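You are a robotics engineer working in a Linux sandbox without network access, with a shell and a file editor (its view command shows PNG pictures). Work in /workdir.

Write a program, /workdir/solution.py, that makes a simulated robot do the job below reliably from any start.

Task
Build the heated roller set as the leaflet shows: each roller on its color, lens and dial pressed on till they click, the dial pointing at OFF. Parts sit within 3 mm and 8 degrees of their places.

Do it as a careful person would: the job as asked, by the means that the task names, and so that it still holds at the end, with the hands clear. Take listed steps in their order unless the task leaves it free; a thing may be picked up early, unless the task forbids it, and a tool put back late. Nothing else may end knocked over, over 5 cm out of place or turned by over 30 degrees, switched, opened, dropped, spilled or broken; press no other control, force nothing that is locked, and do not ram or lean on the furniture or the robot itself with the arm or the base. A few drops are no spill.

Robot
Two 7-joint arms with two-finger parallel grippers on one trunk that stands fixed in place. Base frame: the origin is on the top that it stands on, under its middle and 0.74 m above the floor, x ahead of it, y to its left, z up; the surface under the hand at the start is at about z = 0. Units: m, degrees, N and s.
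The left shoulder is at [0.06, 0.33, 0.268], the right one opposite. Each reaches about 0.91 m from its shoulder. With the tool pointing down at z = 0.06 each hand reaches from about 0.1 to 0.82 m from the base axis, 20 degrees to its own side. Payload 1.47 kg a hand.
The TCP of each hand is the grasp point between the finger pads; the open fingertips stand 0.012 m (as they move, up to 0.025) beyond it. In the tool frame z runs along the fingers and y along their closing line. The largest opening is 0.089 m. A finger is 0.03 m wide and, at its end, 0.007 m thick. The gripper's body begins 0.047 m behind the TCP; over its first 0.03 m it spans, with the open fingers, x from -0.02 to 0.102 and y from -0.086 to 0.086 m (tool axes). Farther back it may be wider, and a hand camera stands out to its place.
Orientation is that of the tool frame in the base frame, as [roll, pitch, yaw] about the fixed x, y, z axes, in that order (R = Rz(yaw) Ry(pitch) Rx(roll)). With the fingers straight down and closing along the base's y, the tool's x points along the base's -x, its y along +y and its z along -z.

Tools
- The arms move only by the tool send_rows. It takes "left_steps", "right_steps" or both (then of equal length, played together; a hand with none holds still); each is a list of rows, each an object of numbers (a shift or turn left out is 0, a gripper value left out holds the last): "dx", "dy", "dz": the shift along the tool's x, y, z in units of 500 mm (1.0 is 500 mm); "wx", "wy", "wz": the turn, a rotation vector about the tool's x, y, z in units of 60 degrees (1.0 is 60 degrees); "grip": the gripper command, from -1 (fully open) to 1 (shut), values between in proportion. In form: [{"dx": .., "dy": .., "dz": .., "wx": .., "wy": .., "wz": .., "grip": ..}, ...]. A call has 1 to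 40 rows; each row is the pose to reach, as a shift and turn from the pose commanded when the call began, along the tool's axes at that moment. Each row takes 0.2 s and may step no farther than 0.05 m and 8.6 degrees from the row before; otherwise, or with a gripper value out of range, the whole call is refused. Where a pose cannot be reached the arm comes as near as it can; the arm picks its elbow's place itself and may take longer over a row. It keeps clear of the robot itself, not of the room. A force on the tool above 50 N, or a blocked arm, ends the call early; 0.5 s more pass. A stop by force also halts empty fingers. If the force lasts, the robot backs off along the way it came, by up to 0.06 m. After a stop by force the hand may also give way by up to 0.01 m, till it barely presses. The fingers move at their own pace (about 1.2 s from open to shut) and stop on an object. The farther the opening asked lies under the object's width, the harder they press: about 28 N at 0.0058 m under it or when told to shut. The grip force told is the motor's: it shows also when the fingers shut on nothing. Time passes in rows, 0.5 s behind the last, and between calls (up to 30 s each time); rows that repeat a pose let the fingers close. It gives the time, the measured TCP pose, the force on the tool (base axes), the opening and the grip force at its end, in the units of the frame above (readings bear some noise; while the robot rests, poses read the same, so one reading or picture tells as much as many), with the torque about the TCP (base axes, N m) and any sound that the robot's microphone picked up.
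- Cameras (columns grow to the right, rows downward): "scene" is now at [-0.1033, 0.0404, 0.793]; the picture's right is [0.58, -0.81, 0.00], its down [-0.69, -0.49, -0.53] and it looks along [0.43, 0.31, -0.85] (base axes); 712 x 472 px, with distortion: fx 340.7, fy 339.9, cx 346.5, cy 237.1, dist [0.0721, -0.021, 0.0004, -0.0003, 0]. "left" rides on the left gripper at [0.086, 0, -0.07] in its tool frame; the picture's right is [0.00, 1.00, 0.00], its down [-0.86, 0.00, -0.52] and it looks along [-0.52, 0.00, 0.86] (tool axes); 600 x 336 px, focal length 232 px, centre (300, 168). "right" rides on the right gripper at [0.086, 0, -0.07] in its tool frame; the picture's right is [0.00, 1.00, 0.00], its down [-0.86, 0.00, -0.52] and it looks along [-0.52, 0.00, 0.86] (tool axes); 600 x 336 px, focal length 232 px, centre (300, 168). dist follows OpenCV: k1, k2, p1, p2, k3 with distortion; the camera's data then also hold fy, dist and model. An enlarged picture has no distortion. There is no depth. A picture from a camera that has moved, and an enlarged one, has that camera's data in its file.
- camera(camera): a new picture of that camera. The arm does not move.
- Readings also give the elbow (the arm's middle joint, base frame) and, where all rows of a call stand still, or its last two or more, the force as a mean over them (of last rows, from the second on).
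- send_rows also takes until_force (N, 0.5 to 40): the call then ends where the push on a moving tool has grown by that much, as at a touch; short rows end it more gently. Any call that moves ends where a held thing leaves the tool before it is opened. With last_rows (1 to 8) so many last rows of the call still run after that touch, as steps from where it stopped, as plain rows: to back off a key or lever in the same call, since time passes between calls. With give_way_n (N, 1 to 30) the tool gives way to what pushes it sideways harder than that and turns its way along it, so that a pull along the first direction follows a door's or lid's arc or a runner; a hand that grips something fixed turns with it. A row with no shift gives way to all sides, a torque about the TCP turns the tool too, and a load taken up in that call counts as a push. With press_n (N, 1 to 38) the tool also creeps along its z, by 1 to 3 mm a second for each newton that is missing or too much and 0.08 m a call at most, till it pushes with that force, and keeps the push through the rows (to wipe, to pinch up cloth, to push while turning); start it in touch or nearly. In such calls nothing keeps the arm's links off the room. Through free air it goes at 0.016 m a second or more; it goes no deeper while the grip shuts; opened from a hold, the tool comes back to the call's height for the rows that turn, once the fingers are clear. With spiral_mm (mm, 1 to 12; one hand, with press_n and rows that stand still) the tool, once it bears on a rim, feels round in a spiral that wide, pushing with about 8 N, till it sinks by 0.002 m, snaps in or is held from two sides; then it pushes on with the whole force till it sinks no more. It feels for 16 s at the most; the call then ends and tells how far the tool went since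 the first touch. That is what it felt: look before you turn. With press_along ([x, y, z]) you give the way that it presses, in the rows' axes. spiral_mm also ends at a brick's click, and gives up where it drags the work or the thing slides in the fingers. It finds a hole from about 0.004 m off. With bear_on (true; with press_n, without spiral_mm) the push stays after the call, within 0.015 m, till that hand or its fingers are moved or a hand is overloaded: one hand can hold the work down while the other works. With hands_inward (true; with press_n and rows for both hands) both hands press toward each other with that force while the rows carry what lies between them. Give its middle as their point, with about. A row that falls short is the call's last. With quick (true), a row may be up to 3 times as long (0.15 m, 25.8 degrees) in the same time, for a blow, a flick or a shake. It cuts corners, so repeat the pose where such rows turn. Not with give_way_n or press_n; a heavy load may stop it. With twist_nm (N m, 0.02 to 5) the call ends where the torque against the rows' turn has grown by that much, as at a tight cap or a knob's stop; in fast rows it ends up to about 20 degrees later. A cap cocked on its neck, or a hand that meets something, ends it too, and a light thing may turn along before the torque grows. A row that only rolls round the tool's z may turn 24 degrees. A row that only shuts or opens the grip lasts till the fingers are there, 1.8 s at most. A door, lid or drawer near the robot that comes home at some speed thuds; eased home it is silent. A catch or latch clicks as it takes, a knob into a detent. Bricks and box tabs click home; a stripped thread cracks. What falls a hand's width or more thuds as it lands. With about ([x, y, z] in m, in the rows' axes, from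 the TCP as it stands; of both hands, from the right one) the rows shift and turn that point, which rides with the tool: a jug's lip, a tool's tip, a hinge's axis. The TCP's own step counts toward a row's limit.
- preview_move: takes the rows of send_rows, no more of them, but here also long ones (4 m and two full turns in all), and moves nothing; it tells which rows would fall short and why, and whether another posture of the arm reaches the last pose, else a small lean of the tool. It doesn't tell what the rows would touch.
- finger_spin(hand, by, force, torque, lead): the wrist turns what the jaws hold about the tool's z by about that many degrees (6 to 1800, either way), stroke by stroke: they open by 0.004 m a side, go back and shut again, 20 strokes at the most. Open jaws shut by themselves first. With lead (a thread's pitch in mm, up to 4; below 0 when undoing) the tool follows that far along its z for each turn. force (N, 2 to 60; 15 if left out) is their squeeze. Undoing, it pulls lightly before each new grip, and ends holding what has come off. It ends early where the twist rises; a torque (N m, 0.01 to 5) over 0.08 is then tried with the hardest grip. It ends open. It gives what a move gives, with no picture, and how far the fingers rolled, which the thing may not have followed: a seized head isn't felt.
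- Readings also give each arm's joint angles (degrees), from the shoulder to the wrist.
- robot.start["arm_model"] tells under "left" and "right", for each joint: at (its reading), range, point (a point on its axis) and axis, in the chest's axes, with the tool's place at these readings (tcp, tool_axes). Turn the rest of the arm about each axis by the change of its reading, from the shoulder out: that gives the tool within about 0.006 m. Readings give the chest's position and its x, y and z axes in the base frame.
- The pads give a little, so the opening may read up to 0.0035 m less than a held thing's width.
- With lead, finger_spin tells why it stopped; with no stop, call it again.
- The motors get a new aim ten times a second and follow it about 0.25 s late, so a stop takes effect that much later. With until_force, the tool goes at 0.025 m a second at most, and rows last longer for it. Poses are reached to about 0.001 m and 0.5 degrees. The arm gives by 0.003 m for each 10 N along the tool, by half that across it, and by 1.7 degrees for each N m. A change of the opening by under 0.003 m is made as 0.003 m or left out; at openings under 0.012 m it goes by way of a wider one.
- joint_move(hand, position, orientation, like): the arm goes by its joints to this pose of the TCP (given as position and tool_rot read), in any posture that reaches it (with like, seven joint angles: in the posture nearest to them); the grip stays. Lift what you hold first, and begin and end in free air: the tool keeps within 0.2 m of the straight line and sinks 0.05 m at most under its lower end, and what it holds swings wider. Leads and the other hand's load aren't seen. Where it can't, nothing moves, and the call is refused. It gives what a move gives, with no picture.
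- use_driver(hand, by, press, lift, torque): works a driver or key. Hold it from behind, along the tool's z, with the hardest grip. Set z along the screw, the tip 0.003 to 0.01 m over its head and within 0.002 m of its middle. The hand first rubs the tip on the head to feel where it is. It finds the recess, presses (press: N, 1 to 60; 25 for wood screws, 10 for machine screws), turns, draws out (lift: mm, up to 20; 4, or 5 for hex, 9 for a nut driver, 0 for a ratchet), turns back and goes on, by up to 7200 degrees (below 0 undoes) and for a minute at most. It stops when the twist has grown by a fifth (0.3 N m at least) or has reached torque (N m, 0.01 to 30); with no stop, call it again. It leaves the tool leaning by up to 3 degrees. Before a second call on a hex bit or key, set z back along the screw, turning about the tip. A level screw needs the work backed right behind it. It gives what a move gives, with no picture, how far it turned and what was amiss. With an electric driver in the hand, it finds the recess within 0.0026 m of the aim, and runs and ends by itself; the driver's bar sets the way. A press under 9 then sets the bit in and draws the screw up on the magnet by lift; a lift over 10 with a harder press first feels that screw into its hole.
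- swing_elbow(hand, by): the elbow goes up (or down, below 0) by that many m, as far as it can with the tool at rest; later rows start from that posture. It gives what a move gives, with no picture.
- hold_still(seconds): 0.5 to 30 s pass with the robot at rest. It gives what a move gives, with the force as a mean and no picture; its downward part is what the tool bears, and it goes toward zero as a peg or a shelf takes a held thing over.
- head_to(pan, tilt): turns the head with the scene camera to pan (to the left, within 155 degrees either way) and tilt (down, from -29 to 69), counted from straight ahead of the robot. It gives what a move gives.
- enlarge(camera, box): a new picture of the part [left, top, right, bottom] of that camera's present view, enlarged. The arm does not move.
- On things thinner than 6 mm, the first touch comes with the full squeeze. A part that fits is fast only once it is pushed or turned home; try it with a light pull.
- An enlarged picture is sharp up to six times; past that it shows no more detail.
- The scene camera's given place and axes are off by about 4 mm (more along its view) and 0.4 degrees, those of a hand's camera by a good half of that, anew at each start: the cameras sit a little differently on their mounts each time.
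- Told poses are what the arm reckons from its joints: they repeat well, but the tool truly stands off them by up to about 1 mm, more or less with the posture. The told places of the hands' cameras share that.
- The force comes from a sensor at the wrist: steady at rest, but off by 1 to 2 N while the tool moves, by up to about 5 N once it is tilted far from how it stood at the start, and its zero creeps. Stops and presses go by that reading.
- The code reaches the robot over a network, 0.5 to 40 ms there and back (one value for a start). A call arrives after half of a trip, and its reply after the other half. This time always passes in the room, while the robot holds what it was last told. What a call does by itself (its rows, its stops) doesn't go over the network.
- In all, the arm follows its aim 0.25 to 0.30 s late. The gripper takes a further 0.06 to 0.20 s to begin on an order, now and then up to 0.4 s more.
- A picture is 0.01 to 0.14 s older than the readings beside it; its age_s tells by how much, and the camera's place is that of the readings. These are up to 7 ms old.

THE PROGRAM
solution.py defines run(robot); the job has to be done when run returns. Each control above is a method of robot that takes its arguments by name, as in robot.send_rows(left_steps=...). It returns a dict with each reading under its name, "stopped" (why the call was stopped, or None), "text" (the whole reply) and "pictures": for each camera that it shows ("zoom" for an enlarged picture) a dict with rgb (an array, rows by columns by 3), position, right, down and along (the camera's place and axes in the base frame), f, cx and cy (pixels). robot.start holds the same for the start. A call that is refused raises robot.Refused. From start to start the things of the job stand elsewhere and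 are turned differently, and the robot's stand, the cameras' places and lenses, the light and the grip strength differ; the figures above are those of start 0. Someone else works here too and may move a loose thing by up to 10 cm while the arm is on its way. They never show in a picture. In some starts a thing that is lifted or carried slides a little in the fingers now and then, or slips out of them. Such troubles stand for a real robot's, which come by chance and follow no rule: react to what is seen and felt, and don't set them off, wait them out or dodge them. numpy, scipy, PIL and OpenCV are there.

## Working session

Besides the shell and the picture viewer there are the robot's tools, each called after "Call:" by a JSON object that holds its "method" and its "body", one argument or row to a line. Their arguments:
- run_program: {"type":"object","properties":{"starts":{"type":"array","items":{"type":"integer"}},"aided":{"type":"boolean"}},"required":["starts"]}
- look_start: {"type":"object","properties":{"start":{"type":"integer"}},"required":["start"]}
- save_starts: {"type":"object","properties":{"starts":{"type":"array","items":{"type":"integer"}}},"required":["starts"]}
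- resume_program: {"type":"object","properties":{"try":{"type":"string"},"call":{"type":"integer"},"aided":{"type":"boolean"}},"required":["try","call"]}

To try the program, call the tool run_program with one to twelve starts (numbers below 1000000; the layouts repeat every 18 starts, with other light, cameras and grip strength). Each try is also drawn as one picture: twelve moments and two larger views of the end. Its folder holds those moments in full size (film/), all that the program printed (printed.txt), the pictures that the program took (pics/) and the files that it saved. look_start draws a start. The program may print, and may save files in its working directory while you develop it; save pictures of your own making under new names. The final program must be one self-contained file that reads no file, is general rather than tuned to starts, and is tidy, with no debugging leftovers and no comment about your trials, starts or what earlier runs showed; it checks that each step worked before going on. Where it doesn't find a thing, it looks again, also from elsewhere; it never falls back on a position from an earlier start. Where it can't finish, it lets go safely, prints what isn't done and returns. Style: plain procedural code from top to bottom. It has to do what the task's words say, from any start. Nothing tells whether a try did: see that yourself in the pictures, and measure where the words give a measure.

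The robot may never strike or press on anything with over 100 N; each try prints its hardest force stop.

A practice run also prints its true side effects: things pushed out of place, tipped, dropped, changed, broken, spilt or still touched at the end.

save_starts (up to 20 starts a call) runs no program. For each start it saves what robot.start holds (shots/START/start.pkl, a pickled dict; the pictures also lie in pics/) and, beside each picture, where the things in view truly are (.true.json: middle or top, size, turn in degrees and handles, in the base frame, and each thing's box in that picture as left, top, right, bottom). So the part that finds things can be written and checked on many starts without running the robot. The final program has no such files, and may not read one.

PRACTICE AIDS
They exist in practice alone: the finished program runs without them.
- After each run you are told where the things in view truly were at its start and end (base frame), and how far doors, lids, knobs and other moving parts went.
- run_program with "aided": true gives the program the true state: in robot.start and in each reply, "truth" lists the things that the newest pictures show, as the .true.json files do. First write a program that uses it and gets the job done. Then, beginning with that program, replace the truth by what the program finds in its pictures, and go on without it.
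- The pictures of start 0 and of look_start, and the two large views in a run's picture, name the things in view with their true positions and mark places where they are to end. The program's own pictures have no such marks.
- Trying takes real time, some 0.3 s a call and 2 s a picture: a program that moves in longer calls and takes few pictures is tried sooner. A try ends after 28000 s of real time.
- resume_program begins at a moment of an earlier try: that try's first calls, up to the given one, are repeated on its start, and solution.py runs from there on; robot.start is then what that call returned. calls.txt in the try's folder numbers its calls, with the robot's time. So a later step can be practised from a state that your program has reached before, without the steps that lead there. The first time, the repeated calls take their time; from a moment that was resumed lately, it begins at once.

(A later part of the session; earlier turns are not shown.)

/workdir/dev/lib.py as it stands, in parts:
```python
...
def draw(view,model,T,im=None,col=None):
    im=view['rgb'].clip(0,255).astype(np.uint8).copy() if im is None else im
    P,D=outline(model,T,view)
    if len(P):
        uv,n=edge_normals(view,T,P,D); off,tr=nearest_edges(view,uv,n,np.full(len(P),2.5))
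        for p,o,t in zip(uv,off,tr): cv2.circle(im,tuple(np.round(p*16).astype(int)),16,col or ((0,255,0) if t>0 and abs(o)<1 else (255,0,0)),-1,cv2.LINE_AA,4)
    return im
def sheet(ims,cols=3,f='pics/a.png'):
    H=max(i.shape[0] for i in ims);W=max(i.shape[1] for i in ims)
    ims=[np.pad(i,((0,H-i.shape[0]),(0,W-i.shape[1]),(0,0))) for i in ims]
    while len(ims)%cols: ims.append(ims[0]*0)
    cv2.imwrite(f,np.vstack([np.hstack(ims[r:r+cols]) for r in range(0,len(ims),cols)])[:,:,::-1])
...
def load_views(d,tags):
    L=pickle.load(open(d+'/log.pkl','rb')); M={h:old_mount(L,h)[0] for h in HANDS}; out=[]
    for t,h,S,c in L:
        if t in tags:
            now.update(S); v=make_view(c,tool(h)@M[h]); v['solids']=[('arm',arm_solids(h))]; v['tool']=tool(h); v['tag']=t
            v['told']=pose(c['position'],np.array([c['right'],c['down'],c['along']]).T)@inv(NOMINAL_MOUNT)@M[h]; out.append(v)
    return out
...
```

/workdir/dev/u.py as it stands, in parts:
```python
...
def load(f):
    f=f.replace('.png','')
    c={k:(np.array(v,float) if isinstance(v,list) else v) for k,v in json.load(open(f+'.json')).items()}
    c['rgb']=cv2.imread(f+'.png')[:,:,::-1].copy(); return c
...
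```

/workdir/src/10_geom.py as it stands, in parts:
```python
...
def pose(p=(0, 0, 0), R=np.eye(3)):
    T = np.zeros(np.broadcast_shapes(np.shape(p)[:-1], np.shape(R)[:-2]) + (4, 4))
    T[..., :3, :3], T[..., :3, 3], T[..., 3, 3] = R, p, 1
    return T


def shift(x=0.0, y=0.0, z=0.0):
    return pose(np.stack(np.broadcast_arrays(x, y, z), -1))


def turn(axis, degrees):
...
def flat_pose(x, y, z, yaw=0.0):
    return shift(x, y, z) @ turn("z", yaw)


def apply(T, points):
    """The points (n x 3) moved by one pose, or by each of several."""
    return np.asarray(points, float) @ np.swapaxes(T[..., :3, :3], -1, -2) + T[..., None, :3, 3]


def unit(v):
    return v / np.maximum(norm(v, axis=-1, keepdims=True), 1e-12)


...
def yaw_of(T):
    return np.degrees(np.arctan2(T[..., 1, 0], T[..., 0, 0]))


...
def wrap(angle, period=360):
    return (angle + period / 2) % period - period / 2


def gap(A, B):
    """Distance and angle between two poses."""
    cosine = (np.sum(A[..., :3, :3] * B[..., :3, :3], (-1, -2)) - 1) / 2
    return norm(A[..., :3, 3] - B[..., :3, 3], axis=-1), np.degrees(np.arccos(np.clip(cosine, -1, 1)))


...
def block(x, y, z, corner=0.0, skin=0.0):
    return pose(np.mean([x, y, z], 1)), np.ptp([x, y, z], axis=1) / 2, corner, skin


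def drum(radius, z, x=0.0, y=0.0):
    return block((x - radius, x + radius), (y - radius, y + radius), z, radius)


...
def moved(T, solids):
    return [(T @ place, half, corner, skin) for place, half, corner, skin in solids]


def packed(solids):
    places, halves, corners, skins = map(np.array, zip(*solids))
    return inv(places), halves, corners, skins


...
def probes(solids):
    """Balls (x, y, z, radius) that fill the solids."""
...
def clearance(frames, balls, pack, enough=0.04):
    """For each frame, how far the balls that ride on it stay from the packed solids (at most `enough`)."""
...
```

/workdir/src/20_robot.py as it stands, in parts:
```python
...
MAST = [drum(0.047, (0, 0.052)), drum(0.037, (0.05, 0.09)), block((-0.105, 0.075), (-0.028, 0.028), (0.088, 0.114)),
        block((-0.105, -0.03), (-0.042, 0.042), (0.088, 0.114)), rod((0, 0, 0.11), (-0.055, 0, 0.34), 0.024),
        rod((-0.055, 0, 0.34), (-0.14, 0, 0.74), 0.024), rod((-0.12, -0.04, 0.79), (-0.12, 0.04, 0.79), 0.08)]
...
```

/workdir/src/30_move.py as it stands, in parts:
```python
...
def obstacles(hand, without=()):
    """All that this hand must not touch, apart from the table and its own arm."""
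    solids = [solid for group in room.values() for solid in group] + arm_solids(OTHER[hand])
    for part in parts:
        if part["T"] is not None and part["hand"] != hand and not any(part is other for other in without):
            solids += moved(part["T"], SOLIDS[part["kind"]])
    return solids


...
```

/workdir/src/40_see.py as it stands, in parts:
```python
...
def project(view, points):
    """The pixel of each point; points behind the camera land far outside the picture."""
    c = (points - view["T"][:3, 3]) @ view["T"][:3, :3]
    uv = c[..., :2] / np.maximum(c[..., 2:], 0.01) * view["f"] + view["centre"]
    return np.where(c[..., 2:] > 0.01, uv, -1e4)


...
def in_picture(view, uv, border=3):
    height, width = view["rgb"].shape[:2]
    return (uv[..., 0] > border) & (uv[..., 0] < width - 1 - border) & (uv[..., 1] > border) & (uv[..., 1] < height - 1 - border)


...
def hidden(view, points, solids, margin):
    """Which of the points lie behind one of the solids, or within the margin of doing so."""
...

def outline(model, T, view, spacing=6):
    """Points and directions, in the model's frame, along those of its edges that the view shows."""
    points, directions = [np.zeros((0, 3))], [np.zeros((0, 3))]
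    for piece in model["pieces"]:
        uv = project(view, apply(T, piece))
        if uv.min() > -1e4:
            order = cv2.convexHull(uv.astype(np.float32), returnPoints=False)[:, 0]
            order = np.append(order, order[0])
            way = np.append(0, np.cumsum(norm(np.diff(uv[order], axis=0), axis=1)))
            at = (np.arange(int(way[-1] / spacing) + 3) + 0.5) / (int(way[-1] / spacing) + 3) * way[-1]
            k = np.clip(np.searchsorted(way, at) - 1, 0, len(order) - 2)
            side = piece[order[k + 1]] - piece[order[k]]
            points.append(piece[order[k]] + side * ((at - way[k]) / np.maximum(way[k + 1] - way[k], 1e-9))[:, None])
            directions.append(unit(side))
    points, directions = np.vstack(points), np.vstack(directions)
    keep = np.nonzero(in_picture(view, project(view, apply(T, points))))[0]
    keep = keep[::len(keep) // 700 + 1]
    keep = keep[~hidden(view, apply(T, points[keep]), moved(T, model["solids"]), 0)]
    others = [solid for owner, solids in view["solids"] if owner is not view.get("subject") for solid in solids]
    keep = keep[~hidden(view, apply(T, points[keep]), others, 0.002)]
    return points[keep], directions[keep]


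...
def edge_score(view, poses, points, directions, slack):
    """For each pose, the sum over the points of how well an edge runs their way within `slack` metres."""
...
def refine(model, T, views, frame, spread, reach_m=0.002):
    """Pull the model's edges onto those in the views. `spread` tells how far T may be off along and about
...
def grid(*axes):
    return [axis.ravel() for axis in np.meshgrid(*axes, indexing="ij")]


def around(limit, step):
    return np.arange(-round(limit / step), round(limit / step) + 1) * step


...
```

View /workdir/pics/a.png

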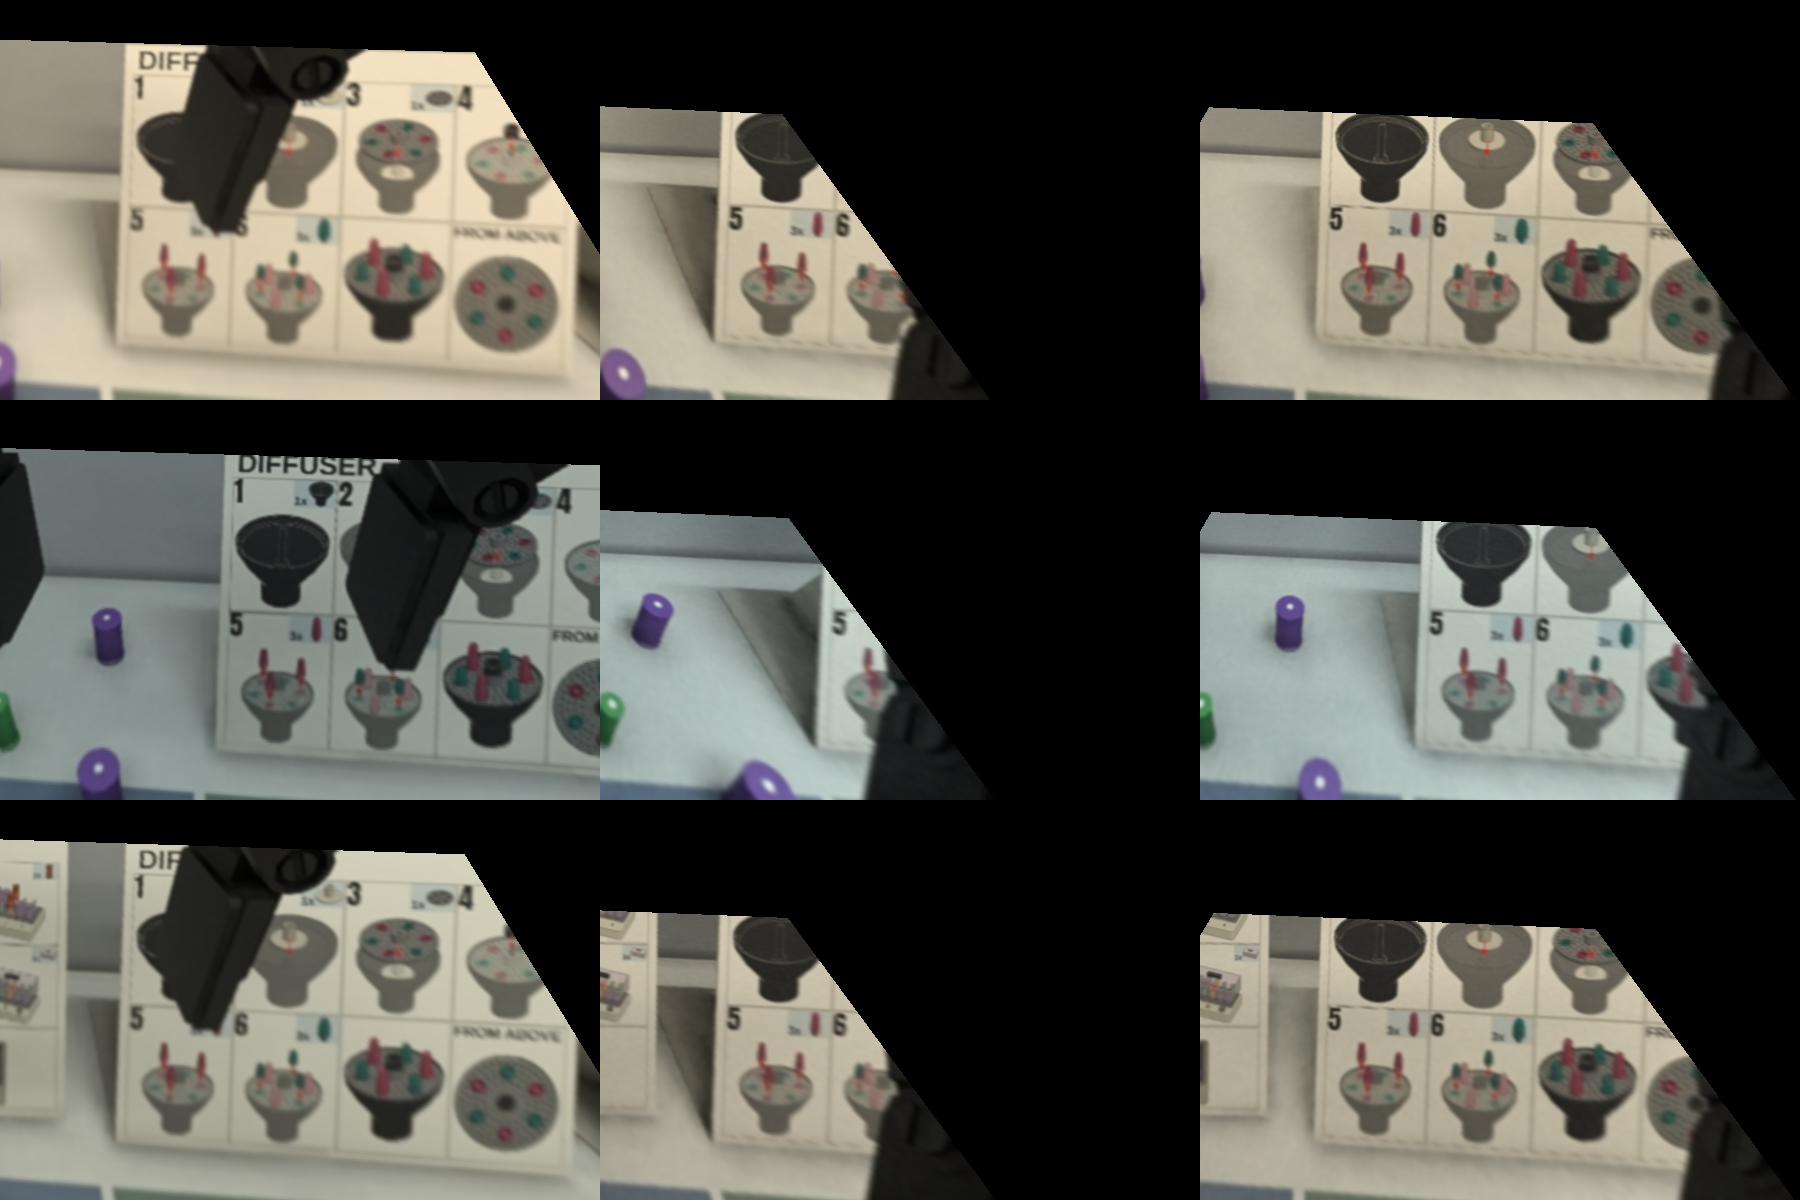

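```bash
cd /workdir && cat >> dev/lib.py <<'E'
NAMES={'roller deck':'deck','small roller':'small','heat dial':'dial','lamp lens':'lens','pin tub':'tub','medium roller':'medium','roller heater':'heater','large roller':'large','roller cover':'cover','roller set leaflet':'leaflet'}
def things(s):
    T={}
    for k in (s%18,s%18+18):
      for c in ['scene','left','right']:
        for t in json.load(open(f'shots/{k}/pics/000_{c}.true.json'))['things']:
            if t['name'] in NAMES and not any(n==t['name'] and norm(np.subtract(p,t['centre']))<0.008 for n,p in T): T[(t['name'],tuple(t['centre']))]=dict(t,kind=NAMES[t['name']])
    return [T[k] for k in sorted(T)]
E
cat > dev/t25.py <<'E'
exec(open('dev/lib.py').read())
from collections import defaultdict
St=defaultdict(list)
for s in (0,1,4,9,11,12,13,15,16,17):
    V=load_views(f'runs/013_start{s}',['survey']); TH=things(s)
    px=np.vstack([v['rgb'].reshape(-1,3) for v in V]); b=px.min(1); wb=np.median(px[(b>np.percentile(b,70))&(px.max(1)<245)],0); print(s,len(TH),wb,[round(np.percentile(v['rgb'].mean(2),90)) for v in V])
    for v in V:
        rgb=v['rgb']/wb; rgb/=np.percentile(rgb.min(2),90); hsv=cv2.cvtColor(rgb.astype(np.float32),cv2.COLOR_RGB2HSV)
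        def add(n,P):
            P=np.array(P,float); uv=project(v,P); ok=in_picture(v,uv)&~hidden(v,P,v['solids'][0][1]+MAST,0.004)
            for u in uv[ok]: St[n].append(hsv[int(round(u[1])),int(round(u[0]))])
        a=np.radians(np.arange(0,360,45)); C=np.stack([np.cos(a),np.sin(a),0*a],1)
        for t in TH:
            k=t['kind']; T=flat_pose(*t['centre'][:2],0,t['yaw']); R=t['size'][0]/2; H=t['size'][2]
            if k in('small','medium','large','tub','dial'):
                add(k+' top',apply(T,C*R*0.62+(0,0,H))); add(k+' mid',apply(T,[(0,0,H)]))
                d=v['T'][:3,3]-T[:3,3]
                if norm(d[:2])>0.13 and k!='dial': add(k+' side',[T[:3,3]+unit(d*(1,1,0))*R+(0,0,H*z) for z in(.3,.5)])
            if k=='dial': add('mark',apply(T,[(0,0.007,H)]))
            if k=='lens': add(k,[t['centre']])
            if k=='cover': add('handle',apply(T,[(x,0,.09) for x in(-.02,0,.02)])); add('cover',apply(T,[(x,y,.082) for x in(-.08,.08) for y in (-.03,0,.03)]))
            if k=='heater': add('heater',apply(T,[(x,-.075,.042) for x in(-.04,0,.03,.1)])); add('plate',apply(T,[(x,.025,.045) for x in(-.06,-.02,.02,.06)])); add('well',apply(T,[(-.075,-.059,.04)])); add('mat',apply(T,[(x,-.11,0) for x in(-.05,0.02)]))
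            if k=='deck': add('deck',apply(T,[(x,0,t['centre'][2]-.009) for x in(-.09,-.06,.06,.09)])); add('ringL',apply(T,C*.0135+(-.04,.028,t['centre'][2]-.009)))
        add('table',[(0.06,y,0) for y in(.1,.15,.2,-.1,-.15)]); add('floor',[(-.2,y,-.3) for y in(.1,.15,.2,-.1,-.15)])
for n in sorted(St):
    A=np.array(St[n]); h=A[:,0]; m=np.degrees(np.angle(np.exp(1j*np.radians(h)).mean()))%360; A[:,0]=wrap(h-m)+m
    print(f'{n:11s}{len(A):5d}',*[np.percentile(A[:,j],[3,15,50,85,97]).round(0 if j==0 else 2) for j in range(3)])
E
python dev/t25.py
```

```text
0 16 [192.115 184.565 162.793] [184, 187, 182, 201]
1 16 [224.656 229.436 220.556] [251, 252, 236, 236]
4 15 [167.46  164.392 147.922] [165, 177, 155, 168]
9 16 [193.698 190.364 178.086] [193, 212, 186, 182]
11 16 [173.617 186.273 181.425] [180, 190, 195, 191]
12 17 [216.972 201.785 174.132] [209, 203, 205, 209]
13 16 [174.646 170.234 150.929] [175, 168, 172, 172]
15 16 [204.767 199.846 176.629] [204, 206, 195, 208]
16 16 [180.972 175.06  157.076] [185, 172, 177, 186]
17 17 [198.756 200.306 188.337] [235, 184, 199, 199]
cover         45 [241. 244. 248. 258. 262.] [0.13 0.14 0.14 0.16 0.16] [0.59 0.6  0.64 0.67 0.69]
deck          73 [226. 232. 243. 251. 261.] [0.04 0.06 0.08 0.1  0.11] [0.21 0.22 0.26 0.3  0.39]
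dial mid      33 [224. 232. 240. 259. 271.] [0.01 0.02 0.04 0.05 0.06] [0.32 0.37 0.48 0.57 0.7 ]
dial top     261 [206. 225. 244. 261. 314.] [0.01 0.03 0.05 0.06 0.08] [0.27 0.32 0.4  0.54 0.94]
floor        144 [165. 189. 210. 228. 343.] [0.01 0.01 0.02 0.02 0.45] [0.64 0.82 0.98 1.04 1.09]
handle        29 [225. 230. 242. 251. 255.] [0.06 0.07 0.09 0.1  0.11] [0.25 0.28 0.29 0.31 0.33]
heater       119 [-95.  25.  40.  48.  61.] [0.01 0.02 0.03 0.04 0.05] [0.75 0.91 1.01 1.17 1.2 ]
large mid    103 [223. 252. 261. 269. 274.] [0.04 0.06 0.09 0.15 0.4 ] [0.84 1.04 1.2  1.28 1.32]
large side   178 [256. 259. 262. 264. 265.] [0.44 0.47 0.5  0.52 0.54] [0.25 0.28 0.32 0.4  0.47]
large top    815 [261. 262. 263. 265. 265.] [0.31 0.37 0.44 0.47 0.49] [0.74 0.79 0.85 0.9  0.94]
lens          26 [-1.  0.  1.  2.  3.] [0.51 0.6  0.66 0.7  0.75] [0.62 0.69 0.8  0.89 0.97]
mark          33 [212. 216. 226. 252. 292.] [0.02 0.03 0.04 0.06 0.09] [0.51 0.71 0.86 1.   1.06]
mat           60 [213. 215. 217. 219. 219.] [0.22 0.23 0.24 0.26 0.27] [0.46 0.49 0.53 0.59 0.64]
medium mid    65 [12. 17. 20. 28. 52.] [0.04 0.09 0.14 0.24 0.32] [1.07 1.09 1.18 1.29 1.36]
medium side   94 [22. 23. 25. 26. 78.] [0.35 0.65 0.71 0.74 0.76] [0.27 0.31 0.39 0.45 0.55]
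medium top   511 [22. 22. 24. 26. 27.] [0.47 0.52 0.57 0.65 0.68] [0.93 0.98 1.07 1.13 1.16]
plate        110 [215. 219. 225. 235. 303.] [0.04 0.06 0.07 0.13 0.2 ] [0.8  0.86 1.22 1.41 1.56]
ringL        145 [262. 263. 263. 264. 265.] [0.45 0.46 0.47 0.49 0.5 ] [0.53 0.56 0.62 0.67 0.71]
small mid    123 [102. 118. 134. 159. 203.] [0.02 0.04 0.07 0.11 0.26] [0.88 1.01 1.13 1.23 1.26]
small side   203 [115. 128. 132. 135. 138.] [0.39 0.45 0.47 0.5  0.54] [0.2  0.24 0.3  0.37 0.43]
small top    968 [127. 129. 132. 135. 141.] [0.24 0.28 0.34 0.4  0.44] [0.66 0.73 0.8  0.87 0.92]
table        137 [136. 187. 206. 223. 274.] [0.01 0.01 0.02 0.03 0.21] [0.43 0.91 1.01 1.06 1.08]
tub mid       23 [335. 337. 338. 339. 340.] [0.43 0.44 0.48 0.53 0.54] [0.9  0.96 1.03 1.08 1.1 ]
tub side      45 [-144. -109.   19.   50.   72.] [0.01 0.03 0.05 0.08 0.13] [0.34 0.36 0.47 0.56 0.61]
tub top      182 [335. 337. 338. 339. 340.] [0.41 0.43 0.48 0.53 0.54] [0.87 0.95 1.03 1.07 1.1 ]
well          29 [30. 36. 43. 46. 50.] [0.02 0.03 0.04 0.05 0.06] [0.69 0.73 0.78 0.94 1.  ]
```

```bash
cd /workdir && cat > src/15_models.py <<'E'
# ---------------------------------------------------------------------------
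# What the things look like (sizes in this section are in millimetres)
# ---------------------------------------------------------------------------
# A model has convex `pieces`, whose outlines are its edges in a picture, `solids` to keep clear of,
# `marks` (colour, points, their normals), the ways it `rests` on a level top, and the `period` of its symmetry.

# Ranges of hue, saturation and brightness, with the table's white as 1.
COLOURS = {
    "purple": ((250, 282), (0.27, 1), (0.1, 9)), "orange": ((13, 38), (0.38, 1), (0.12, 9)),
    "green": ((110, 150), (0.25, 1), (0.1, 9)), "pink": ((325, 348), (0.3, 1), (0.2, 9)),
    "red": ((349, 372), (0.42, 1), (0.2, 9)), "blue": ((203, 229), (0.16, 0.38), (0.22, 0.8)),
    "lilac": ((231, 320), (0.08, 0.26), (0.36, 1.1)), "dark": ((0, 360), (0, 0.16), (0, 0.55)),
    "pale": ((0, 360), (0, 0.2), (0.66, 9)),
}
ROLLERS = {"large": (17.5, "purple"), "medium": (14.5, "orange"), "small": (11.5, "green")}
POSTS = [(side * 40 * k, side * 28, kind) for side in (1, -1)
         for k, kind in zip(range(-2, 3), ("large", "large", "medium", "small", "small"))]
UP = np.array([0, 0, 1.0])


def mm(values):
    return np.array(values, float) / 1000


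def hull(profile, x=0, y=0, stretch=(0, 0)):
    """The corners of a body turned from (radius, height) pairs, drawn out to a rounded box by `stretch`."""
    a = np.radians(np.add.outer((0, 90, 180, 270), np.linspace(0, 90, 11)))
    circle = np.stack([np.cos(a), np.sin(a)], -1)
    centres = np.sign(circle[:, 5:6]) * stretch + (x, y)
    return mm(np.vstack([np.column_stack([(centres + r * circle).reshape(-1, 2), np.full(a.size, z)]) for r, z in profile]))


def box(half_x, half_y, z, corner=0, y=0):
    return block(mm((-half_x, half_x)), mm((y - half_y, y + half_y)), mm(z), corner / 1000)


def can(radius, z, x=0, y=0):
    return drum(radius / 1000, mm(z), x / 1000, y / 1000)


def spots(xs, ys, z):
    return mm([(x, y, z) for x in xs for y in ys])


def ring(radius, heights, count=8, x=0, y=0):
    a = np.arange(count) * 2 * np.pi / count
    return np.vstack([mm(np.column_stack([x + radius * np.cos(a), y + radius * np.sin(a), z + 0 * a])) for z in heights])


def side_mark(colour, radius, heights):
    points = ring(radius, heights, 12)
    return colour, points, unit(points * (1, 1, 0))


def model_of(pieces, solids, marks, period, rests=(np.eye(4),)):
    corners = np.vstack(pieces)
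    return {"pieces": pieces, "solids": solids, "marks": marks, "period": period, "rests": rests,
            "middle": UP * corners[:, 2].max() / 2, "size": norm(np.ptp(corners, axis=0)) / 2}


def lying(radius, height):
    return shift(z=radius / 1000) @ turn("y", 90) @ shift(z=-height / 2000)


def flipped(height):
    return shift(z=height / 1000) @ turn("x", 180)


def roller_model(r, colour):
    pieces = [hull([(3.55, 62.1)]), hull([(r - 1, 62)]), hull([(r, 57.9), (r, 61), (r - 1, 62)]),
              hull([(r - 0.9, 5.2), (r - 0.9, 57)]), hull([(r - 0.5, 0), (r, 0.5), (r, 4.2)])]
    marks = [("pale", ring(1, [62], 4), UP), (colour, ring(r - 3, [62]), UP), side_mark(colour, r - 1.5, (5, 22, 39, 56))]
    return model_of(pieces, [can(r - 0.9, (0, 62)), can(r, (0, 4.2)), can(r, (57.9, 62))], marks, 0, (np.eye(4), lying(r, 62)))


def heater_model():
    posts = [(x, y + 25) for x, y, _ in POSTS]
    pieces = [hull([(12, 42)], stretch=(106, 74)), hull([(0, 44.6)], y=25, stretch=(107, 52.7)),
              hull([(17, 42)], -75, -59), hull([(4.4, 42)], 0, -59), hull([(3, 42), (3, 51), (2.1, 52)], 70, -59)]
    pieces += [hull([(6, 45), (6, 94), (3.5, 100)], x, y) for x, y in posts] + [hull([(3.5, 100)], x, y) for x, y in posts]
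    solids = [box(118, 86, (0, 42), 12), box(107, 52.7, (42, 44.6), y=25), can(3, (42, 52), 70, -59)]
    marks = [("pale", np.vstack([spots((-106, 106), (-74, -37, 0, 37, 74), 42), spots((-53, 0, 53), (-74, 74), 42)]), UP),
             ("blue", np.vstack([spots((-135, 135), (-50, 0, 50), 20), spots((-80, -30, 30, 80), (-103, 103), 20)]), UP)]
    return model_of(pieces, solids + [can(6, (44, 100), x, y) for x, y in posts], marks, 360)


def deck_model():
    pieces = [hull([(4, 0), (4, 4)], stretch=(101.7, 48)), hull([(1, 4), (1, 25), (0, 26)], stretch=(28.8, 1.9))]
    pieces += [hull([(r, 4.2)], x, y) for x, y, kind in POSTS for r in (7.9, ROLLERS[kind][0] + 1.55)]
    marks = [(colour, np.vstack([ring(r / 2 + 4.7, [4], 4, x, y) for x, y, size in POSTS if size == kind]), UP)
             for kind, (r, colour) in ROLLERS.items()]
    marks.append(("dark", spots((-95, -60, 0, 60, 95), (0,), 4), UP))
    return model_of(pieces, [box(106, 52, (0, 4), 4), box(30, 3, (4, 26))], marks, 180)


def cover_model():
    pieces = [hull([(2.2, 81.5), (2.2, 97.2), (1.55, 98.75), (0, 99.4)], stretch=(32.5, 4.45)),
              hull([(2.4, 0), (2.4, 79.1), (1.7, 80.8), (0, 81.5)], stretch=(107.7, 53.6))]
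    marks = [("dark", spots((-29, -15, 0, 15, 29), (0,), 92), UP),
             ("lilac", np.vstack([spots((-98, -60, 60, 98), (-42, 0, 42), 81), spots((0,), (-42, 42), 81)]), UP)]
    return model_of(pieces, [box(110, 56, (0, 81.5)), box(35, 6.8, (81, 99.4))], marks, 180)


def dial_model():
    pieces = [hull([(12.9, 17)]), hull([(14, 0), (14, 15.9), (12.9, 17)]), hull([(0, 17.3)], y=7.3, stretch=(1.3, 5.3))]
    marks = [("pale", spots((0,), (4.5, 7, 9.5), 17), UP), ("dark", ring(9, [17], 12)[np.r_[:2, 5:12]], UP),
             side_mark("dark", 12.5, (5, 12)), ("not dark", ring(23, [8], 12), UP)]
    return model_of(pieces, [can(14, (0, 17))], marks, 360)


def lens_model():
    pieces = [hull([(7, 7), (7, 16.4), (4.7, 18.9), (0, 19.4)]), hull([(3, 0), (4, 0.9), (4, 7)])]
    marks = [side_mark("red", 5.5, (9, 12, 15)), ("red", ring(2, (2, 4, 6), 4), np.zeros(3)),
             ("not red", np.vstack([ring(8.5, [2]), ring(3, [-5, 25], 4)]), np.zeros(3))]
    return model_of(pieces, [can(7, (7, 19.4)), can(4, (0, 7))], marks, 0, (lying(7, 19.4), np.eye(4), shift(z=0.002)))


def tub_model():
    pieces = [hull([(16.55, 28.3), (16.55, 34.4), (16.1, 34.8)]), hull([(14.7, 0), (15.9, 1.2), (15.9, 28.3)])]
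    marks = [("pink", ring(13.5, [35]), UP), side_mark("pink", 16, (31.5,)), side_mark("not pink", 16, (4, 20))]
    return model_of(pieces, [can(15.9, (0, 35)), can(16.5, (28.3, 35))], marks, 0, (np.eye(4), lying(16.2, 35), flipped(35)))


def leaflet_model():
    board = turn("x", 60)
    lines = [((-201, s), (201, s)) for s in (10, 101, 187, 276)] + [((u, 0), (u, 305)) for u in (-210, 210)]
    lines += [((0, 10), (0, 276)), ((-100, 101), (-100, 276)), ((100, 101), (100, 276))]
    pieces = [apply(board, mm([a + (0,), b + (0,)])) for a, b in lines]
    marks = [("pale", spots((-190, -165, -30, 30, 170, 190), (25, 50, 75), 0)),
             ("not pale", np.vstack([spots((65, 100, 135), (50, 72), 0), spots((-120, -100, -80), (52, 70), 0)]))]
    marks = [(colour, apply(board, points), board[:3, 2]) for colour, points in marks]
    solids = moved(board, [box(210, 152.5, (-40, 0), y=152.5)]) + [box(210, 70, (0, 140), y=150)]
    return model_of(pieces, solids, marks, 360)


def mat_model():
    edge = lambda x, y: np.vstack([spots((-x, x), range(-120, 121, 30), 0), spots(range(-320, 321, 40), (-y, y), 0)])
    marks = [("blue", edge(335, 132), UP), ("not blue", edge(351, 148), UP)]
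    return model_of([hull([(0, 0)], stretch=(343, 140))], [], marks, 180)


def peg_model():
    marks = [("pale", ring(1.5, [9], 4), UP), ("blue", ring(13, [4]), UP)]
    return model_of([hull([(5.3, 0), (5.3, 8), (3.8, 10)]), hull([(3.8, 10)])], [can(5.5, (0, 10))], marks, 0)


def holder_model():
    marks = [("pale", spots((-9, 9), (-9, 0, 9), 9), UP), ("not pale", ring(1.5, [8], 4), UP), ("blue", ring(24, [4]), UP)]
    pieces = [hull([(3, 9)], stretch=(10, 10)), hull([(4.6, 9)])]
    return model_of(pieces, [box(13, 13, (0, 9), 3)], marks, 90)


MODELS = {kind: roller_model(r, colour) for kind, (r, colour) in ROLLERS.items()}
MODELS.update(heater=heater_model(), deck=deck_model(), cover=cover_model(), dial=dial_model(), lens=lens_model(),
              tub=tub_model(), leaflet=leaflet_model(), mat=mat_model(), peg=peg_model(), holder=holder_model())


E
sed -i 's/SOLIDS\[part\["kind"\]\]/MODELS[part["kind"]]["solids"]/' src/30_move.py
cat > src/45_find.py <<'E'
# ---------------------------------------------------------------------------
# Finding things by their colours and edges
# ---------------------------------------------------------------------------

def paint(view, white):
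    """Note for each pixel which colours it shows, as bits; zero where the robot is in the way."""
    hsv = cv2.cvtColor((view["rgb"] / white).astype(np.float32), cv2.COLOR_RGB2HSV)
    flags = np.full(hsv.shape[:2], 1 << len(COLOURS), np.uint16)
    for bit, (hue, depth, light) in enumerate(COLOURS.values()):
        match = ((hsv[..., 0] - hue[0]) % 360 <= hue[1] - hue[0]) & (hsv[..., 1] >= depth[0]) & (hsv[..., 1] <= depth[1])
        flags[match & (hsv[..., 2] >= light[0]) & (hsv[..., 2] <= light[1])] |= 1 << bit
    for solid in view["solids"][0][1]:
        balls = probes([solid])
        balls = balls[norm(balls[:, :3] - view["T"][:3, 3], axis=1) > balls[:, 3] + 0.015]
        uv = project(view, balls[:, None, :3] + (balls[:, 3, None, None] + 0.001) * BALL).reshape(-1, 2)
        if len(uv) and np.any(uv[:, 0] > -1e4):
            cv2.fillConvexPoly(flags, cv2.convexHull(uv[uv[:, 0] > -1e4].astype(np.int32)), 0)
    view["flags"] = flags


def colour_votes(model, poses, view, behind=None):
    """For each pose and mark: how many of the mark's points the view shows, and how many of them in its colour."""
    seen, right = [], []
    for colour, points, normals in model["marks"]:
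        world = apply(poses, points)
        uv = project(view, world)
        facing = np.sum(np.atleast_2d(normals) @ np.swapaxes(poses[:, :3, :3], 1, 2) * unit(view["T"][:3, 3] - world), -1)
        shown = in_picture(view, uv, 0) & ((facing > 0.25) | ~np.any(normals))
        if behind:
            shown[shown] = ~hidden(view, world[shown], behind, 0.001)
        u, v = np.moveaxis(np.where(shown[..., None], uv + 0.5, 0).astype(int), -1, 0)
        flags = view["flags"][v, u] * shown
        match = (flags >> list(COLOURS).index(colour.split()[-1])) & 1 != colour.startswith("not")
        seen.append(np.sum(flags > 0, 1))
        right.append(np.sum((flags > 0) & match, 1))
    return np.array([seen, right], float)


def colour_score(model, poses, views, exact=False):
    """How well the colours agree with each pose, from 0 to 1; a mark that no view shows counts as undecided."""
    seen, right = sum(colour_votes(model, poses, view, exact and others_in(view)) for view in views)
    weight = np.minimum(seen / np.array([[min(len(points), 4)] for _, points, _ in model["marks"]]), 1)
    share = (right + 0.1) / (seen + 0.6)
    return np.exp((np.sum(weight * np.log(0.1 + 0.9 * share), 0) - 0.3) / (weight.sum(0) + 0.01) + 0.3 / len(seen))


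def fit(kind, T, views, frame, span, spread):
    """The best pose near T. It is sought within `span` (metres, degrees) in the x-y plane of `frame`,
    then refined within `spread`. Gives the pose and the share of the thing's edges that were found."""
    model = MODELS[kind]
    reach_m, angle = span
    while True:
        moves = frame @ flat_pose(*grid(*[around(reach_m, reach_m / 4)] * 2, [0], around(angle, angle / 4) if angle else [0]))
        poses = moves @ inv(frame) @ T
        outlines = [outline(model, T, view, 10) for view in views]
        edges = sum(edge_score(view, poses, *lines, reach_m / 4) for view, lines in zip(views, outlines) if len(lines[0]))
        best = np.argmax(edges / (sum(len(points) for points, _ in outlines) + 1) + 0.3 * colour_score(model, poses, views))
        T, frame, reach_m, angle = poses[best], moves[best], reach_m / 3, angle / 3
        if reach_m < 0.002 and np.radians(angle) * model["size"] < 0.003:
            return refine(model, T, views, frame, spread)


def fit_resting(kind, T, views, reach_m):
    """Fit a thing that stands or lies within about `reach_m` of T."""
    model = MODELS[kind]
    upright = abs(T[2, 2]) > 0.7
    angle = 0 if upright and not model["period"] else min(np.degrees(reach_m / model["size"]) * 1.5, 45)
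    spread = (0.003, 0.003, 0.004, 3, 3, 3) if kind == "deck" else (0.003, 0.003, 0.0006, 0.25, 0.25, 5)
    return fit(kind, T, views, pose(apply(T, [model["middle"]])[0]), (reach_m, angle), spread)


def search(kind, views, area, count, taken=(), level=0.0):
    """Up to `count` sightings (score, pose) of this kind resting in the area (x range, y range), best first.
    `taken` are the solids of other things, where it cannot be."""
    model = MODELS[kind]
    step = np.clip(model["size"] / 11, 0.002, 0.011)
    places = shift(*grid(np.arange(*area[0], step), np.arange(*area[1], step), [level]))
    if taken:
        places = places[clearance(places, np.array([[0, 0, 0.003, 0]]), packed(taken), 0.001) > 0]
    found = []
    for rest in model["rests"]:
        period = model["period"] or 360 * (abs(rest[2, 2]) < 0.7)
        yaws = np.linspace(0, period, int(np.radians(period) * model["size"] / step / 1.3) + 1, endpoint=False)
        colour, points, _ = model["marks"][KEY_MARK.get(kind, 1)]
        key = {"marks": [(colour, points.mean(0, keepdims=True) if kind not in ("heater", "deck") else points[:1] * UP, np.zeros(3))]}
        near = places[sum(colour_votes(key, places @ rest, view)[1, 0] for view in views) > 0]
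        poses = (near[:, None] @ turn("z", yaws) @ rest).reshape(-1, 4, 4)
        score = np.concatenate([colour_score(model, poses[k:k + 20000], views) for k in range(0, len(poses) + 1, 20000)])
        found += [(score[k], poses[k]) for k in np.argsort(-score)[:3000]]
    return found
E
echo
```

```text
(no output)
```

```bash
cd /workdir && python - <<'E'
s=open('src/45_find.py').read()
i=s.index('def search(')
s=s[:i]+'''def middle_of(kind, T):
    return apply(T, [MODELS[kind]["middle"]])[..., 0, :]


def guesses(kind, views, area, taken, level):
    """Resting poses in the area (x range, y range) whose colours agree with the views, best first."""
    model = MODELS[kind]
    step = np.clip(model["size"] / 8, 0.0025, 0.01)
    xs, ys = np.arange(*area[0], step), np.arange(*area[1], step)
    places = shift(*grid(xs, ys, [level]))
    colour, points, _ = model["marks"][0]
    poses = []
    for rest in model["rests"]:
        key = apply(rest, points).mean(0)
        lead = {"marks": [(colour, key[None] * UP, np.zeros(3))]}
        hits = sum(colour_votes(lead, places, view)[1, 0] for view in views).reshape(len(xs), len(ys))
        cells = 2 * int((norm(key[:2]) + model["size"] / 4) / step) + 1
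        near = places[cv2.dilate(hits, np.ones((cells, cells))).ravel() > 0]
        if taken and len(near):
            near = near[clearance(near, np.array([[0, 0, 0.003, 0]]), packed(taken), 0.002) > 0.001]
        period = model["period"] or 360 * (abs(rest[2, 2]) < 0.7)
        yaws = np.linspace(0, period, int(np.radians(period) * model["size"] / step / 2) + 1, endpoint=False)
        poses.append((near[:, None] @ turn("z", yaws) @ rest).reshape(-1, 4, 4))
    poses = np.concatenate(poses)
    score = np.concatenate([colour_score(model, some, views) for some in np.array_split(poses, len(poses) // 10000 + 1)])
    order = np.argsort(-score)
    return poses[order[score[order] > 0.3]], step


def search(kind, views, area, count, taken=(), level=0.0):
    """Up to `count` sightings (score, pose) of this kind, best first. `taken` are solids where it cannot be."""
    model = MODELS[kind]
    poses, step = guesses(kind, views, area, taken, level)
    fits = []
    while len(poses) and len(fits) < 2 * count + 4:
        T, support = fit_resting(kind, poses[0], views, 1.5 * step)
        fits.append((colour_score(model, T[None], views, True)[0] * min(1, support / 0.45), T))
        apart = norm(middle_of(kind, poses) - middle_of(kind, poses[0]), axis=1)
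        turned = gap(poses, poses[0])[1] > (90 if kind in ("heater", "lens") else 180)
        poses = poses[(apart > 0.5 * model["size"]) | turned]
    sightings = []
    for score, T in sorted(fits, key=lambda found: -found[0]):
        if all(norm(middle_of(kind, T) - middle_of(kind, other)) > 0.6 * model["size"] for _, other in sightings):
            sightings.append((score, T))
    return sightings[:count]


'''
s=s.replace('''def paint(''','''BALL = unit(np.array(grid(*[(-1, 0, 1)] * 3)).T)


def paint(''').replace("pose(apply(T, [model[\"middle\"]])[0])","pose(middle_of(kind, T))")
open('src/45_find.py','w').write(s)
s=open('src/40_see.py').read()
s=s.replace('''    others = [solid for owner, solids in view["solids"] if owner is not view.get("subject") for solid in solids]
    keep = keep[~hidden(view, apply(T, points[keep]), others, 0.002)]''','''    keep = keep[~hidden(view, apply(T, points[keep]), others_in(view), 0.002)]''')
s=s.replace('''def outline(''','''def others_in(view):
    """The solids that may hide the view's subject."""
    return [solid for owner, solids in view["solids"] if owner is not view.get("subject") for solid in solids]


def outline(''')
open('src/40_see.py','w').write(s)
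s=open('src/15_models.py').read()
s=s.replace('''[("pale", ring(1, [62], 4), UP), (colour, ring(r - 3, [62]), UP), side_mark(colour, r - 1.5, (5, 22, 39, 56))]''','''[side_mark(colour, r - 1.5, (5, 22, 39, 56)), (colour, ring(r - 3, [62]), UP), ("pale", ring(1, [62], 4), UP)]''')
s=s.replace('''    marks.append(("dark", spots((-95, -60, 0, 60, 95), (0,), 4), UP))''','''    marks.insert(0, ("dark", spots((-95, -60, 0, 60, 95), (0,), 4), UP))''')
s=s.replace('''[("pale", spots((0,), (4.5, 7, 9.5), 17), UP), ("dark", ring(9, [17], 12)[np.r_[:2, 5:12]], UP),
             side_mark("dark", 12.5, (5, 12)), ("not dark", ring(23, [8], 12), UP)]''','''[side_mark("dark", 12.5, (8,)), ("dark", ring(9, [17])[np.r_[:1, 4:8]], UP),
             ("pale", spots((0,), (4.5, 7, 9.5), 17), UP), ("not dark", ring(23, [8]), UP)]''')
open('src/15_models.py','w').write(s)
E
cat > dev/t26.py <<'E'
exec(open('dev/lib.py').read())
def survey_views(s):
    V=load_views(f'runs/013_start{s}',['survey'])
    px=np.vstack([v['rgb'].reshape(-1,3) for v in V]); b=px.min(1); wb=np.median(px[(b>np.percentile(b,70))&(px.max(1)<245)],0)
    for v in V:
        v['solids'][0]=('arm',v['solids'][0][1]+MAST); paint(v,wb*np.percentile((v['rgb']/wb).min(2),90))
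    return V
if __name__=='__main__':
  ims=[]
  for s in map(int,sys.argv[1:]):
    V=survey_views(s); TH=things(s); taken=[]; D=[v['rgb'].clip(0,255).astype(np.uint8) for v in V]; print('---',s)
    for kind,n in dict(mat=1,leaflet=1,heater=1,cover=1,deck=1,large=4,medium=2,small=4,tub=1,lens=1,dial=1,holder=1).items():
        t0=time.time()
        area={'mat':((0.15,0.45),(0.05,0.45)),'leaflet':((0.35,0.7),(0.05,0.55))}.get(kind,((0.03,0.75),(-0.4,0.68)))
        F=search(kind,V,area,n+1,taken); out=[]
        for i,(sc,T) in enumerate(F):
            m=middle_of(kind,T)+(T[:3,1]*0.0965 if kind=='leaflet' else 0); e=[(norm(m[:2]-t['centre'][:2])*1e3,wrap(yaw_of(T)-t['yaw'],MODELS[kind]['period'] or 1e-3)) for t in TH if t['kind']==kind]
            out.append(('| ' if i==n else '')+f'{sc:.2f}'+('(%.1f,%.0f)'%min(e) if e else str((m[:2]*1e3).round())+'%.1f'%yaw_of(T))+('L' if abs(T[2,2])<.7 else ''))
        print(kind,'%.1fs'%(time.time()-t0),*out)
        for sc,T in F[:n]:
            for v,d in zip(V,D): draw(v,MODELS[kind],T,d)
            S=moved(T,MODELS[kind]['solids']); taken+=S
            for v in V: v['solids'].append((kind,S))
    ims+=D
  sheet(ims,2)
E
python dev/t26.py 0
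```

```text
--- 0
mat 3.6s 0.75[340. 298.]90.1 | 0.25[153.  70.]89.9
leaflet 4.0s 0.98[623. 416.]-86.6 | 0.29[569. 606.]47.3
heater 5.9s 0.79(0.2,-0) | 0.11(236.4,24)
cover 1.1s 0.94(1.1,2) | 0.31(227.6,5)
deck 1.9s 0.98(1.6,0)
large 1.6s 0.98(0.6,0) 0.96(0.3,0) 0.96(0.6,0) 0.94(0.4,0) | 0.65(459.6,-0)L
medium 1.1s 0.98(0.3,-0) 0.91(0.5,-0) | 0.35(17.9,0)L
small 1.5s 0.98(0.5,-0) 0.97(0.6,0) 0.97(0.6,0) 0.93(0.4,-0) | 0.41(300.6,-0)L
tub 1.9s 0.96(0.8,-0) | 0.37(705.1,0)L
lens 0.8s 0.81(0.4,-0)L | 0.00(705.0,0)
dial 8.5s 0.83(0.8,-9) | 0.33(468.0,157)
holder 3.7s 0.91[236. -16.]-3.2 | 0.44[303. 600.]84.3
```

```bash
cd /workdir && export OMP_NUM_THREADS=1 OPENBLAS_NUM_THREADS=1 && (python dev/t26.py 1 4 9 11 > /tmp/a.txt &  python dev/t26.py 12 13 15 16 17 > /tmp/b.txt; wait); cat /tmp/a.txt /tmp/b.txt | sed 's/,-\?0)/)/g; s/ [0-9.]*s / /' | awk '/^---/{printf "\n%s ",$0;next}{printf "%s; ",$0}'
```

```text
--- 1 mat 0.82[291. 348.]89.9; leaflet 0.38[583. 451.]27.2 | 0.25[585. 209.]26.5; heater 0.98(0.5) | 0.14(270.0,177); cover 0.82(0.9,1) | 0.24(116.1,-2); deck 0.97(0.4); large 0.97(1.2) 0.97(1.1) 0.96(0.6) 0.95(0.6) | 0.31(26.9)L; medium 0.98(1.4) 0.97(1.2) | 0.26(15.5)L; small 0.98(0.2) 0.97(1.1) 0.96(0.4) 0.95(1.2) | 0.17(19.8)L; tub 0.93(1.4) | 0.42(691.8)L; lens 0.75(1.0)L; dial 0.97(1.0,-1) | 0.40(300.1,-20); holder 0.95[186.  34.]-0.0 | 0.31[188. 530.]88.5; 
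--- 4 mat 0.84[340. 300.]90.0 | 0.37[146.  98.]-0.1; leaflet 0.98[635. 338.]-99.0 | 0.43[656. 544.]-89.9; heater 0.97(1.2); cover 0.94(1.4,-1) | 0.17(752.7,-1); deck 0.94(2.8,-1); large 0.98(1.8) 0.96(2.2) 0.95(1.9) 0.93(2.3) | 0.33(23.7)L; medium 0.98(1.4) 0.89(2.5) | 0.52(13.6)L; small 0.97(1.8) 0.97(2.3) 0.96(1.3) 0.93(1.8) | 0.28(39.3)L; tub 0.94[188. 382.]-0.1 | 0.60[ 607. -335.]65.1L; lens 0.90(2.4)L; dial 0.98(2.2,-1) | 0.32(537.6,116); holder 0.95[237. -14.]-2.2 | 0.34[305. 482.]84.4; 
--- 9 mat 0.61[245. 298.]88.9 | 0.29[442. 126.]-0.5; leaflet 0.98[511. 396.]-87.5 | 0.30[533. 470.]58.4; heater 0.95(1.7) | 0.30(121.0); cover 0.97(2.4) | 0.27(128.1,83); deck 0.97(1.6); large 0.97(1.0) 0.97(2.0) 0.97(2.1) 0.97(1.3) | 0.20(21.4)L; medium 0.91(1.2) 0.89(1.5) | 0.46(18.8)L; small 0.94(1.4) 0.93(1.6) 0.90(1.2) 0.86(0.3) | 0.28(14.0)L; tub 0.95(1.1) | 0.50(25.9)L; lens 0.72(0.3)L | 0.00(701.9); dial 0.94(0.7,-3) | 0.38(50.4,-169); holder 0.93[135. -16.]-3.1 | 0.36[204. 462.]84.2; 
--- 11 mat 0.70[341. 305.]90.1 | 0.68[342.  65.]90.0; leaflet 0.98[601. 315.]-87.1 | 0.29[474. 549.]51.3; heater 0.91(1.6) | 0.25(279.9,175); cover 0.95(1.3) | 0.33(140.8,8); deck 0.98(1.1) | 0.09(567.4,-8); large 0.96(3.0) 0.93(2.0) 0.91(2.2) 0.88(1.6) | 0.38(444.6)L; medium 0.87(1.4) 0.51(3.3) | 0.44(16.6)L; small 0.98(1.4) 0.97(1.7) 0.95(2.5) 0.88(1.4) | 0.45(459.3)L; tub 0.93(1.6) | 0.48(26.0)L; lens 0.63(1.8)L | 0.00(803.0)L; dial 0.95(1.2,9) | 0.29(514.4,36); holder 0.87[ 239. -115.]0.3 | 0.30[ 241. -100.]74.8; 
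--- 12 mat 0.83[240. 298.]89.9 | 0.54[443.  95.]-0.0; leaflet 0.98(3.5) | 0.27(104.2,128); heater 0.84(0.7) | 0.16(332.9,-12); cover 0.97(0.3) | 0.21(127.1,89); deck 0.92(0.9); large 0.98(1.3) 0.96(0.3) 0.95(0.6) 0.94(0.3) | 0.24(577.6)L; medium 0.97(0.5) 0.97(1.1) | 0.30(17.6)L; small 0.98(0.8) 0.94(1.0) 0.93(0.9) 0.90(0.7) | 0.30(18.2)L; tub 0.95(0.8) | 0.50(41.6)L; lens 0.80(1.2)L | 0.16(544.4)L; dial 0.91(1.2,1) | 0.27(539.8,-31); holder 0.89[136. -16.]-1.9 | 0.36[138. 480.]2.2; 
--- 13 mat 0.61[339. 353.]90.0 | 0.57[339.  82.]89.9; leaflet 0.98(5.3) | 0.30(344.4,47); heater 0.86(0.8) | 0.17(228.2,-87); cover 0.93(5.9) | 0.09(123.1,78); deck 0.97(1.8) | 0.17(135.2,-2); large 0.98(1.8) 0.97(2.5) 0.96(1.4) 0.95(0.9) | 0.42(543.5)L; medium 0.98(1.3) 0.86(0.7) | 0.49(16.5)L; small 0.98(1.4) 0.98(1.3) 0.96(1.7) 0.94(1.6) | 0.48(394.4)L; tub 0.96[144. 497.]-0.1 | 0.48[131. 514.]82.7L; lens 0.92(4.2) | 0.00(611.2); dial 0.91(1.0,5) | 0.37(484.1,-34); holder 0.95[236. -15.]88.8 | 0.30[482. 165.]-4.1; 
--- 15 mat 0.78[343. 299.]90.2 | 0.19[140.  58.]90.7; leaflet 0.96[658. 269.]-87.3 | 0.83[648. 478.]-86.9; heater 0.98(3.4) | 0.13(266.6,25); cover 0.86(4.4,1) | 0.16(702.1,-54); deck 0.98(1.3,1); large 0.96(3.9) 0.96(6.2) 0.96(5.7) 0.94(5.2) | 0.26(18.5)L; medium 0.92(4.6) 0.90(3.1) | 0.47(14.3)L; small 0.97(2.5) 0.96(5.4) 0.93(2.3) 0.92(4.7) | 0.36(15.0)L; tub 0.94(3.1) | 0.45(24.3)L; lens 0.93(4.3)L; dial 0.97(3.9,-9) | 0.30(531.3,56); holder 0.94[241. -15.]1.2 | 0.39[302. 602.]88.2; 
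--- 16 mat 0.84[340. 299.]90.2 | 0.63[341.  68.]90.2; leaflet 0.98(4.5,1) | 0.30(38.7,93); heater 0.98(0.5) | 0.09(286.2,-99); cover 0.93(1.3) | 0.18(135.0,88); deck 0.92(1.0); large 0.98(1.3) 0.98(1.0) 0.97(1.6) 0.97(1.7) | 0.24(31.0)L; medium 0.95(0.6) 0.93(1.5) | 0.34(18.7)L; small 0.98(1.1) 0.96(0.6) 0.95(0.9) 0.94(0.9) | 0.23(18.2)L; tub 0.96[200. 336.]-0.1 | 0.41[ 626. -395.]-112.3L; lens 0.82(7.1) | 0.61(3.2); dial 0.98(1.8,-9) | 0.41(157.9,76); holder 0.85[238. -16.]-3.7 | 0.44[239.   1.]83.8; 
--- 17 mat 0.85[341. 299.]90.1 | 0.11[144.  51.]92.6; leaflet 0.96(5.0) | 0.72(201.9,1); heater 0.97(0.9) | 0.27(283.6,3); cover 0.93(1.7) | 0.18(132.8,85); deck 0.98(2.8); large 0.98(0.9) 0.95(1.3) 0.95(0.5) 0.94(0.6) | 0.21(45.5)L; medium 0.94(0.4) 0.38(16.8)L | 0.16(17.2)L; small 0.97(1.2) 0.95(0.9) 0.90(1.0) 0.86(1.0) | 0.37(11.4)L; tub 0.93(0.6) | 0.34(699.0)L; lens 0.89(1.3)L; dial 0.97(0.9,17) | 0.42(645.7,-116); holder 0.92[238. -15.]88.9 | 0.36[456. -25.]68.2; 
```

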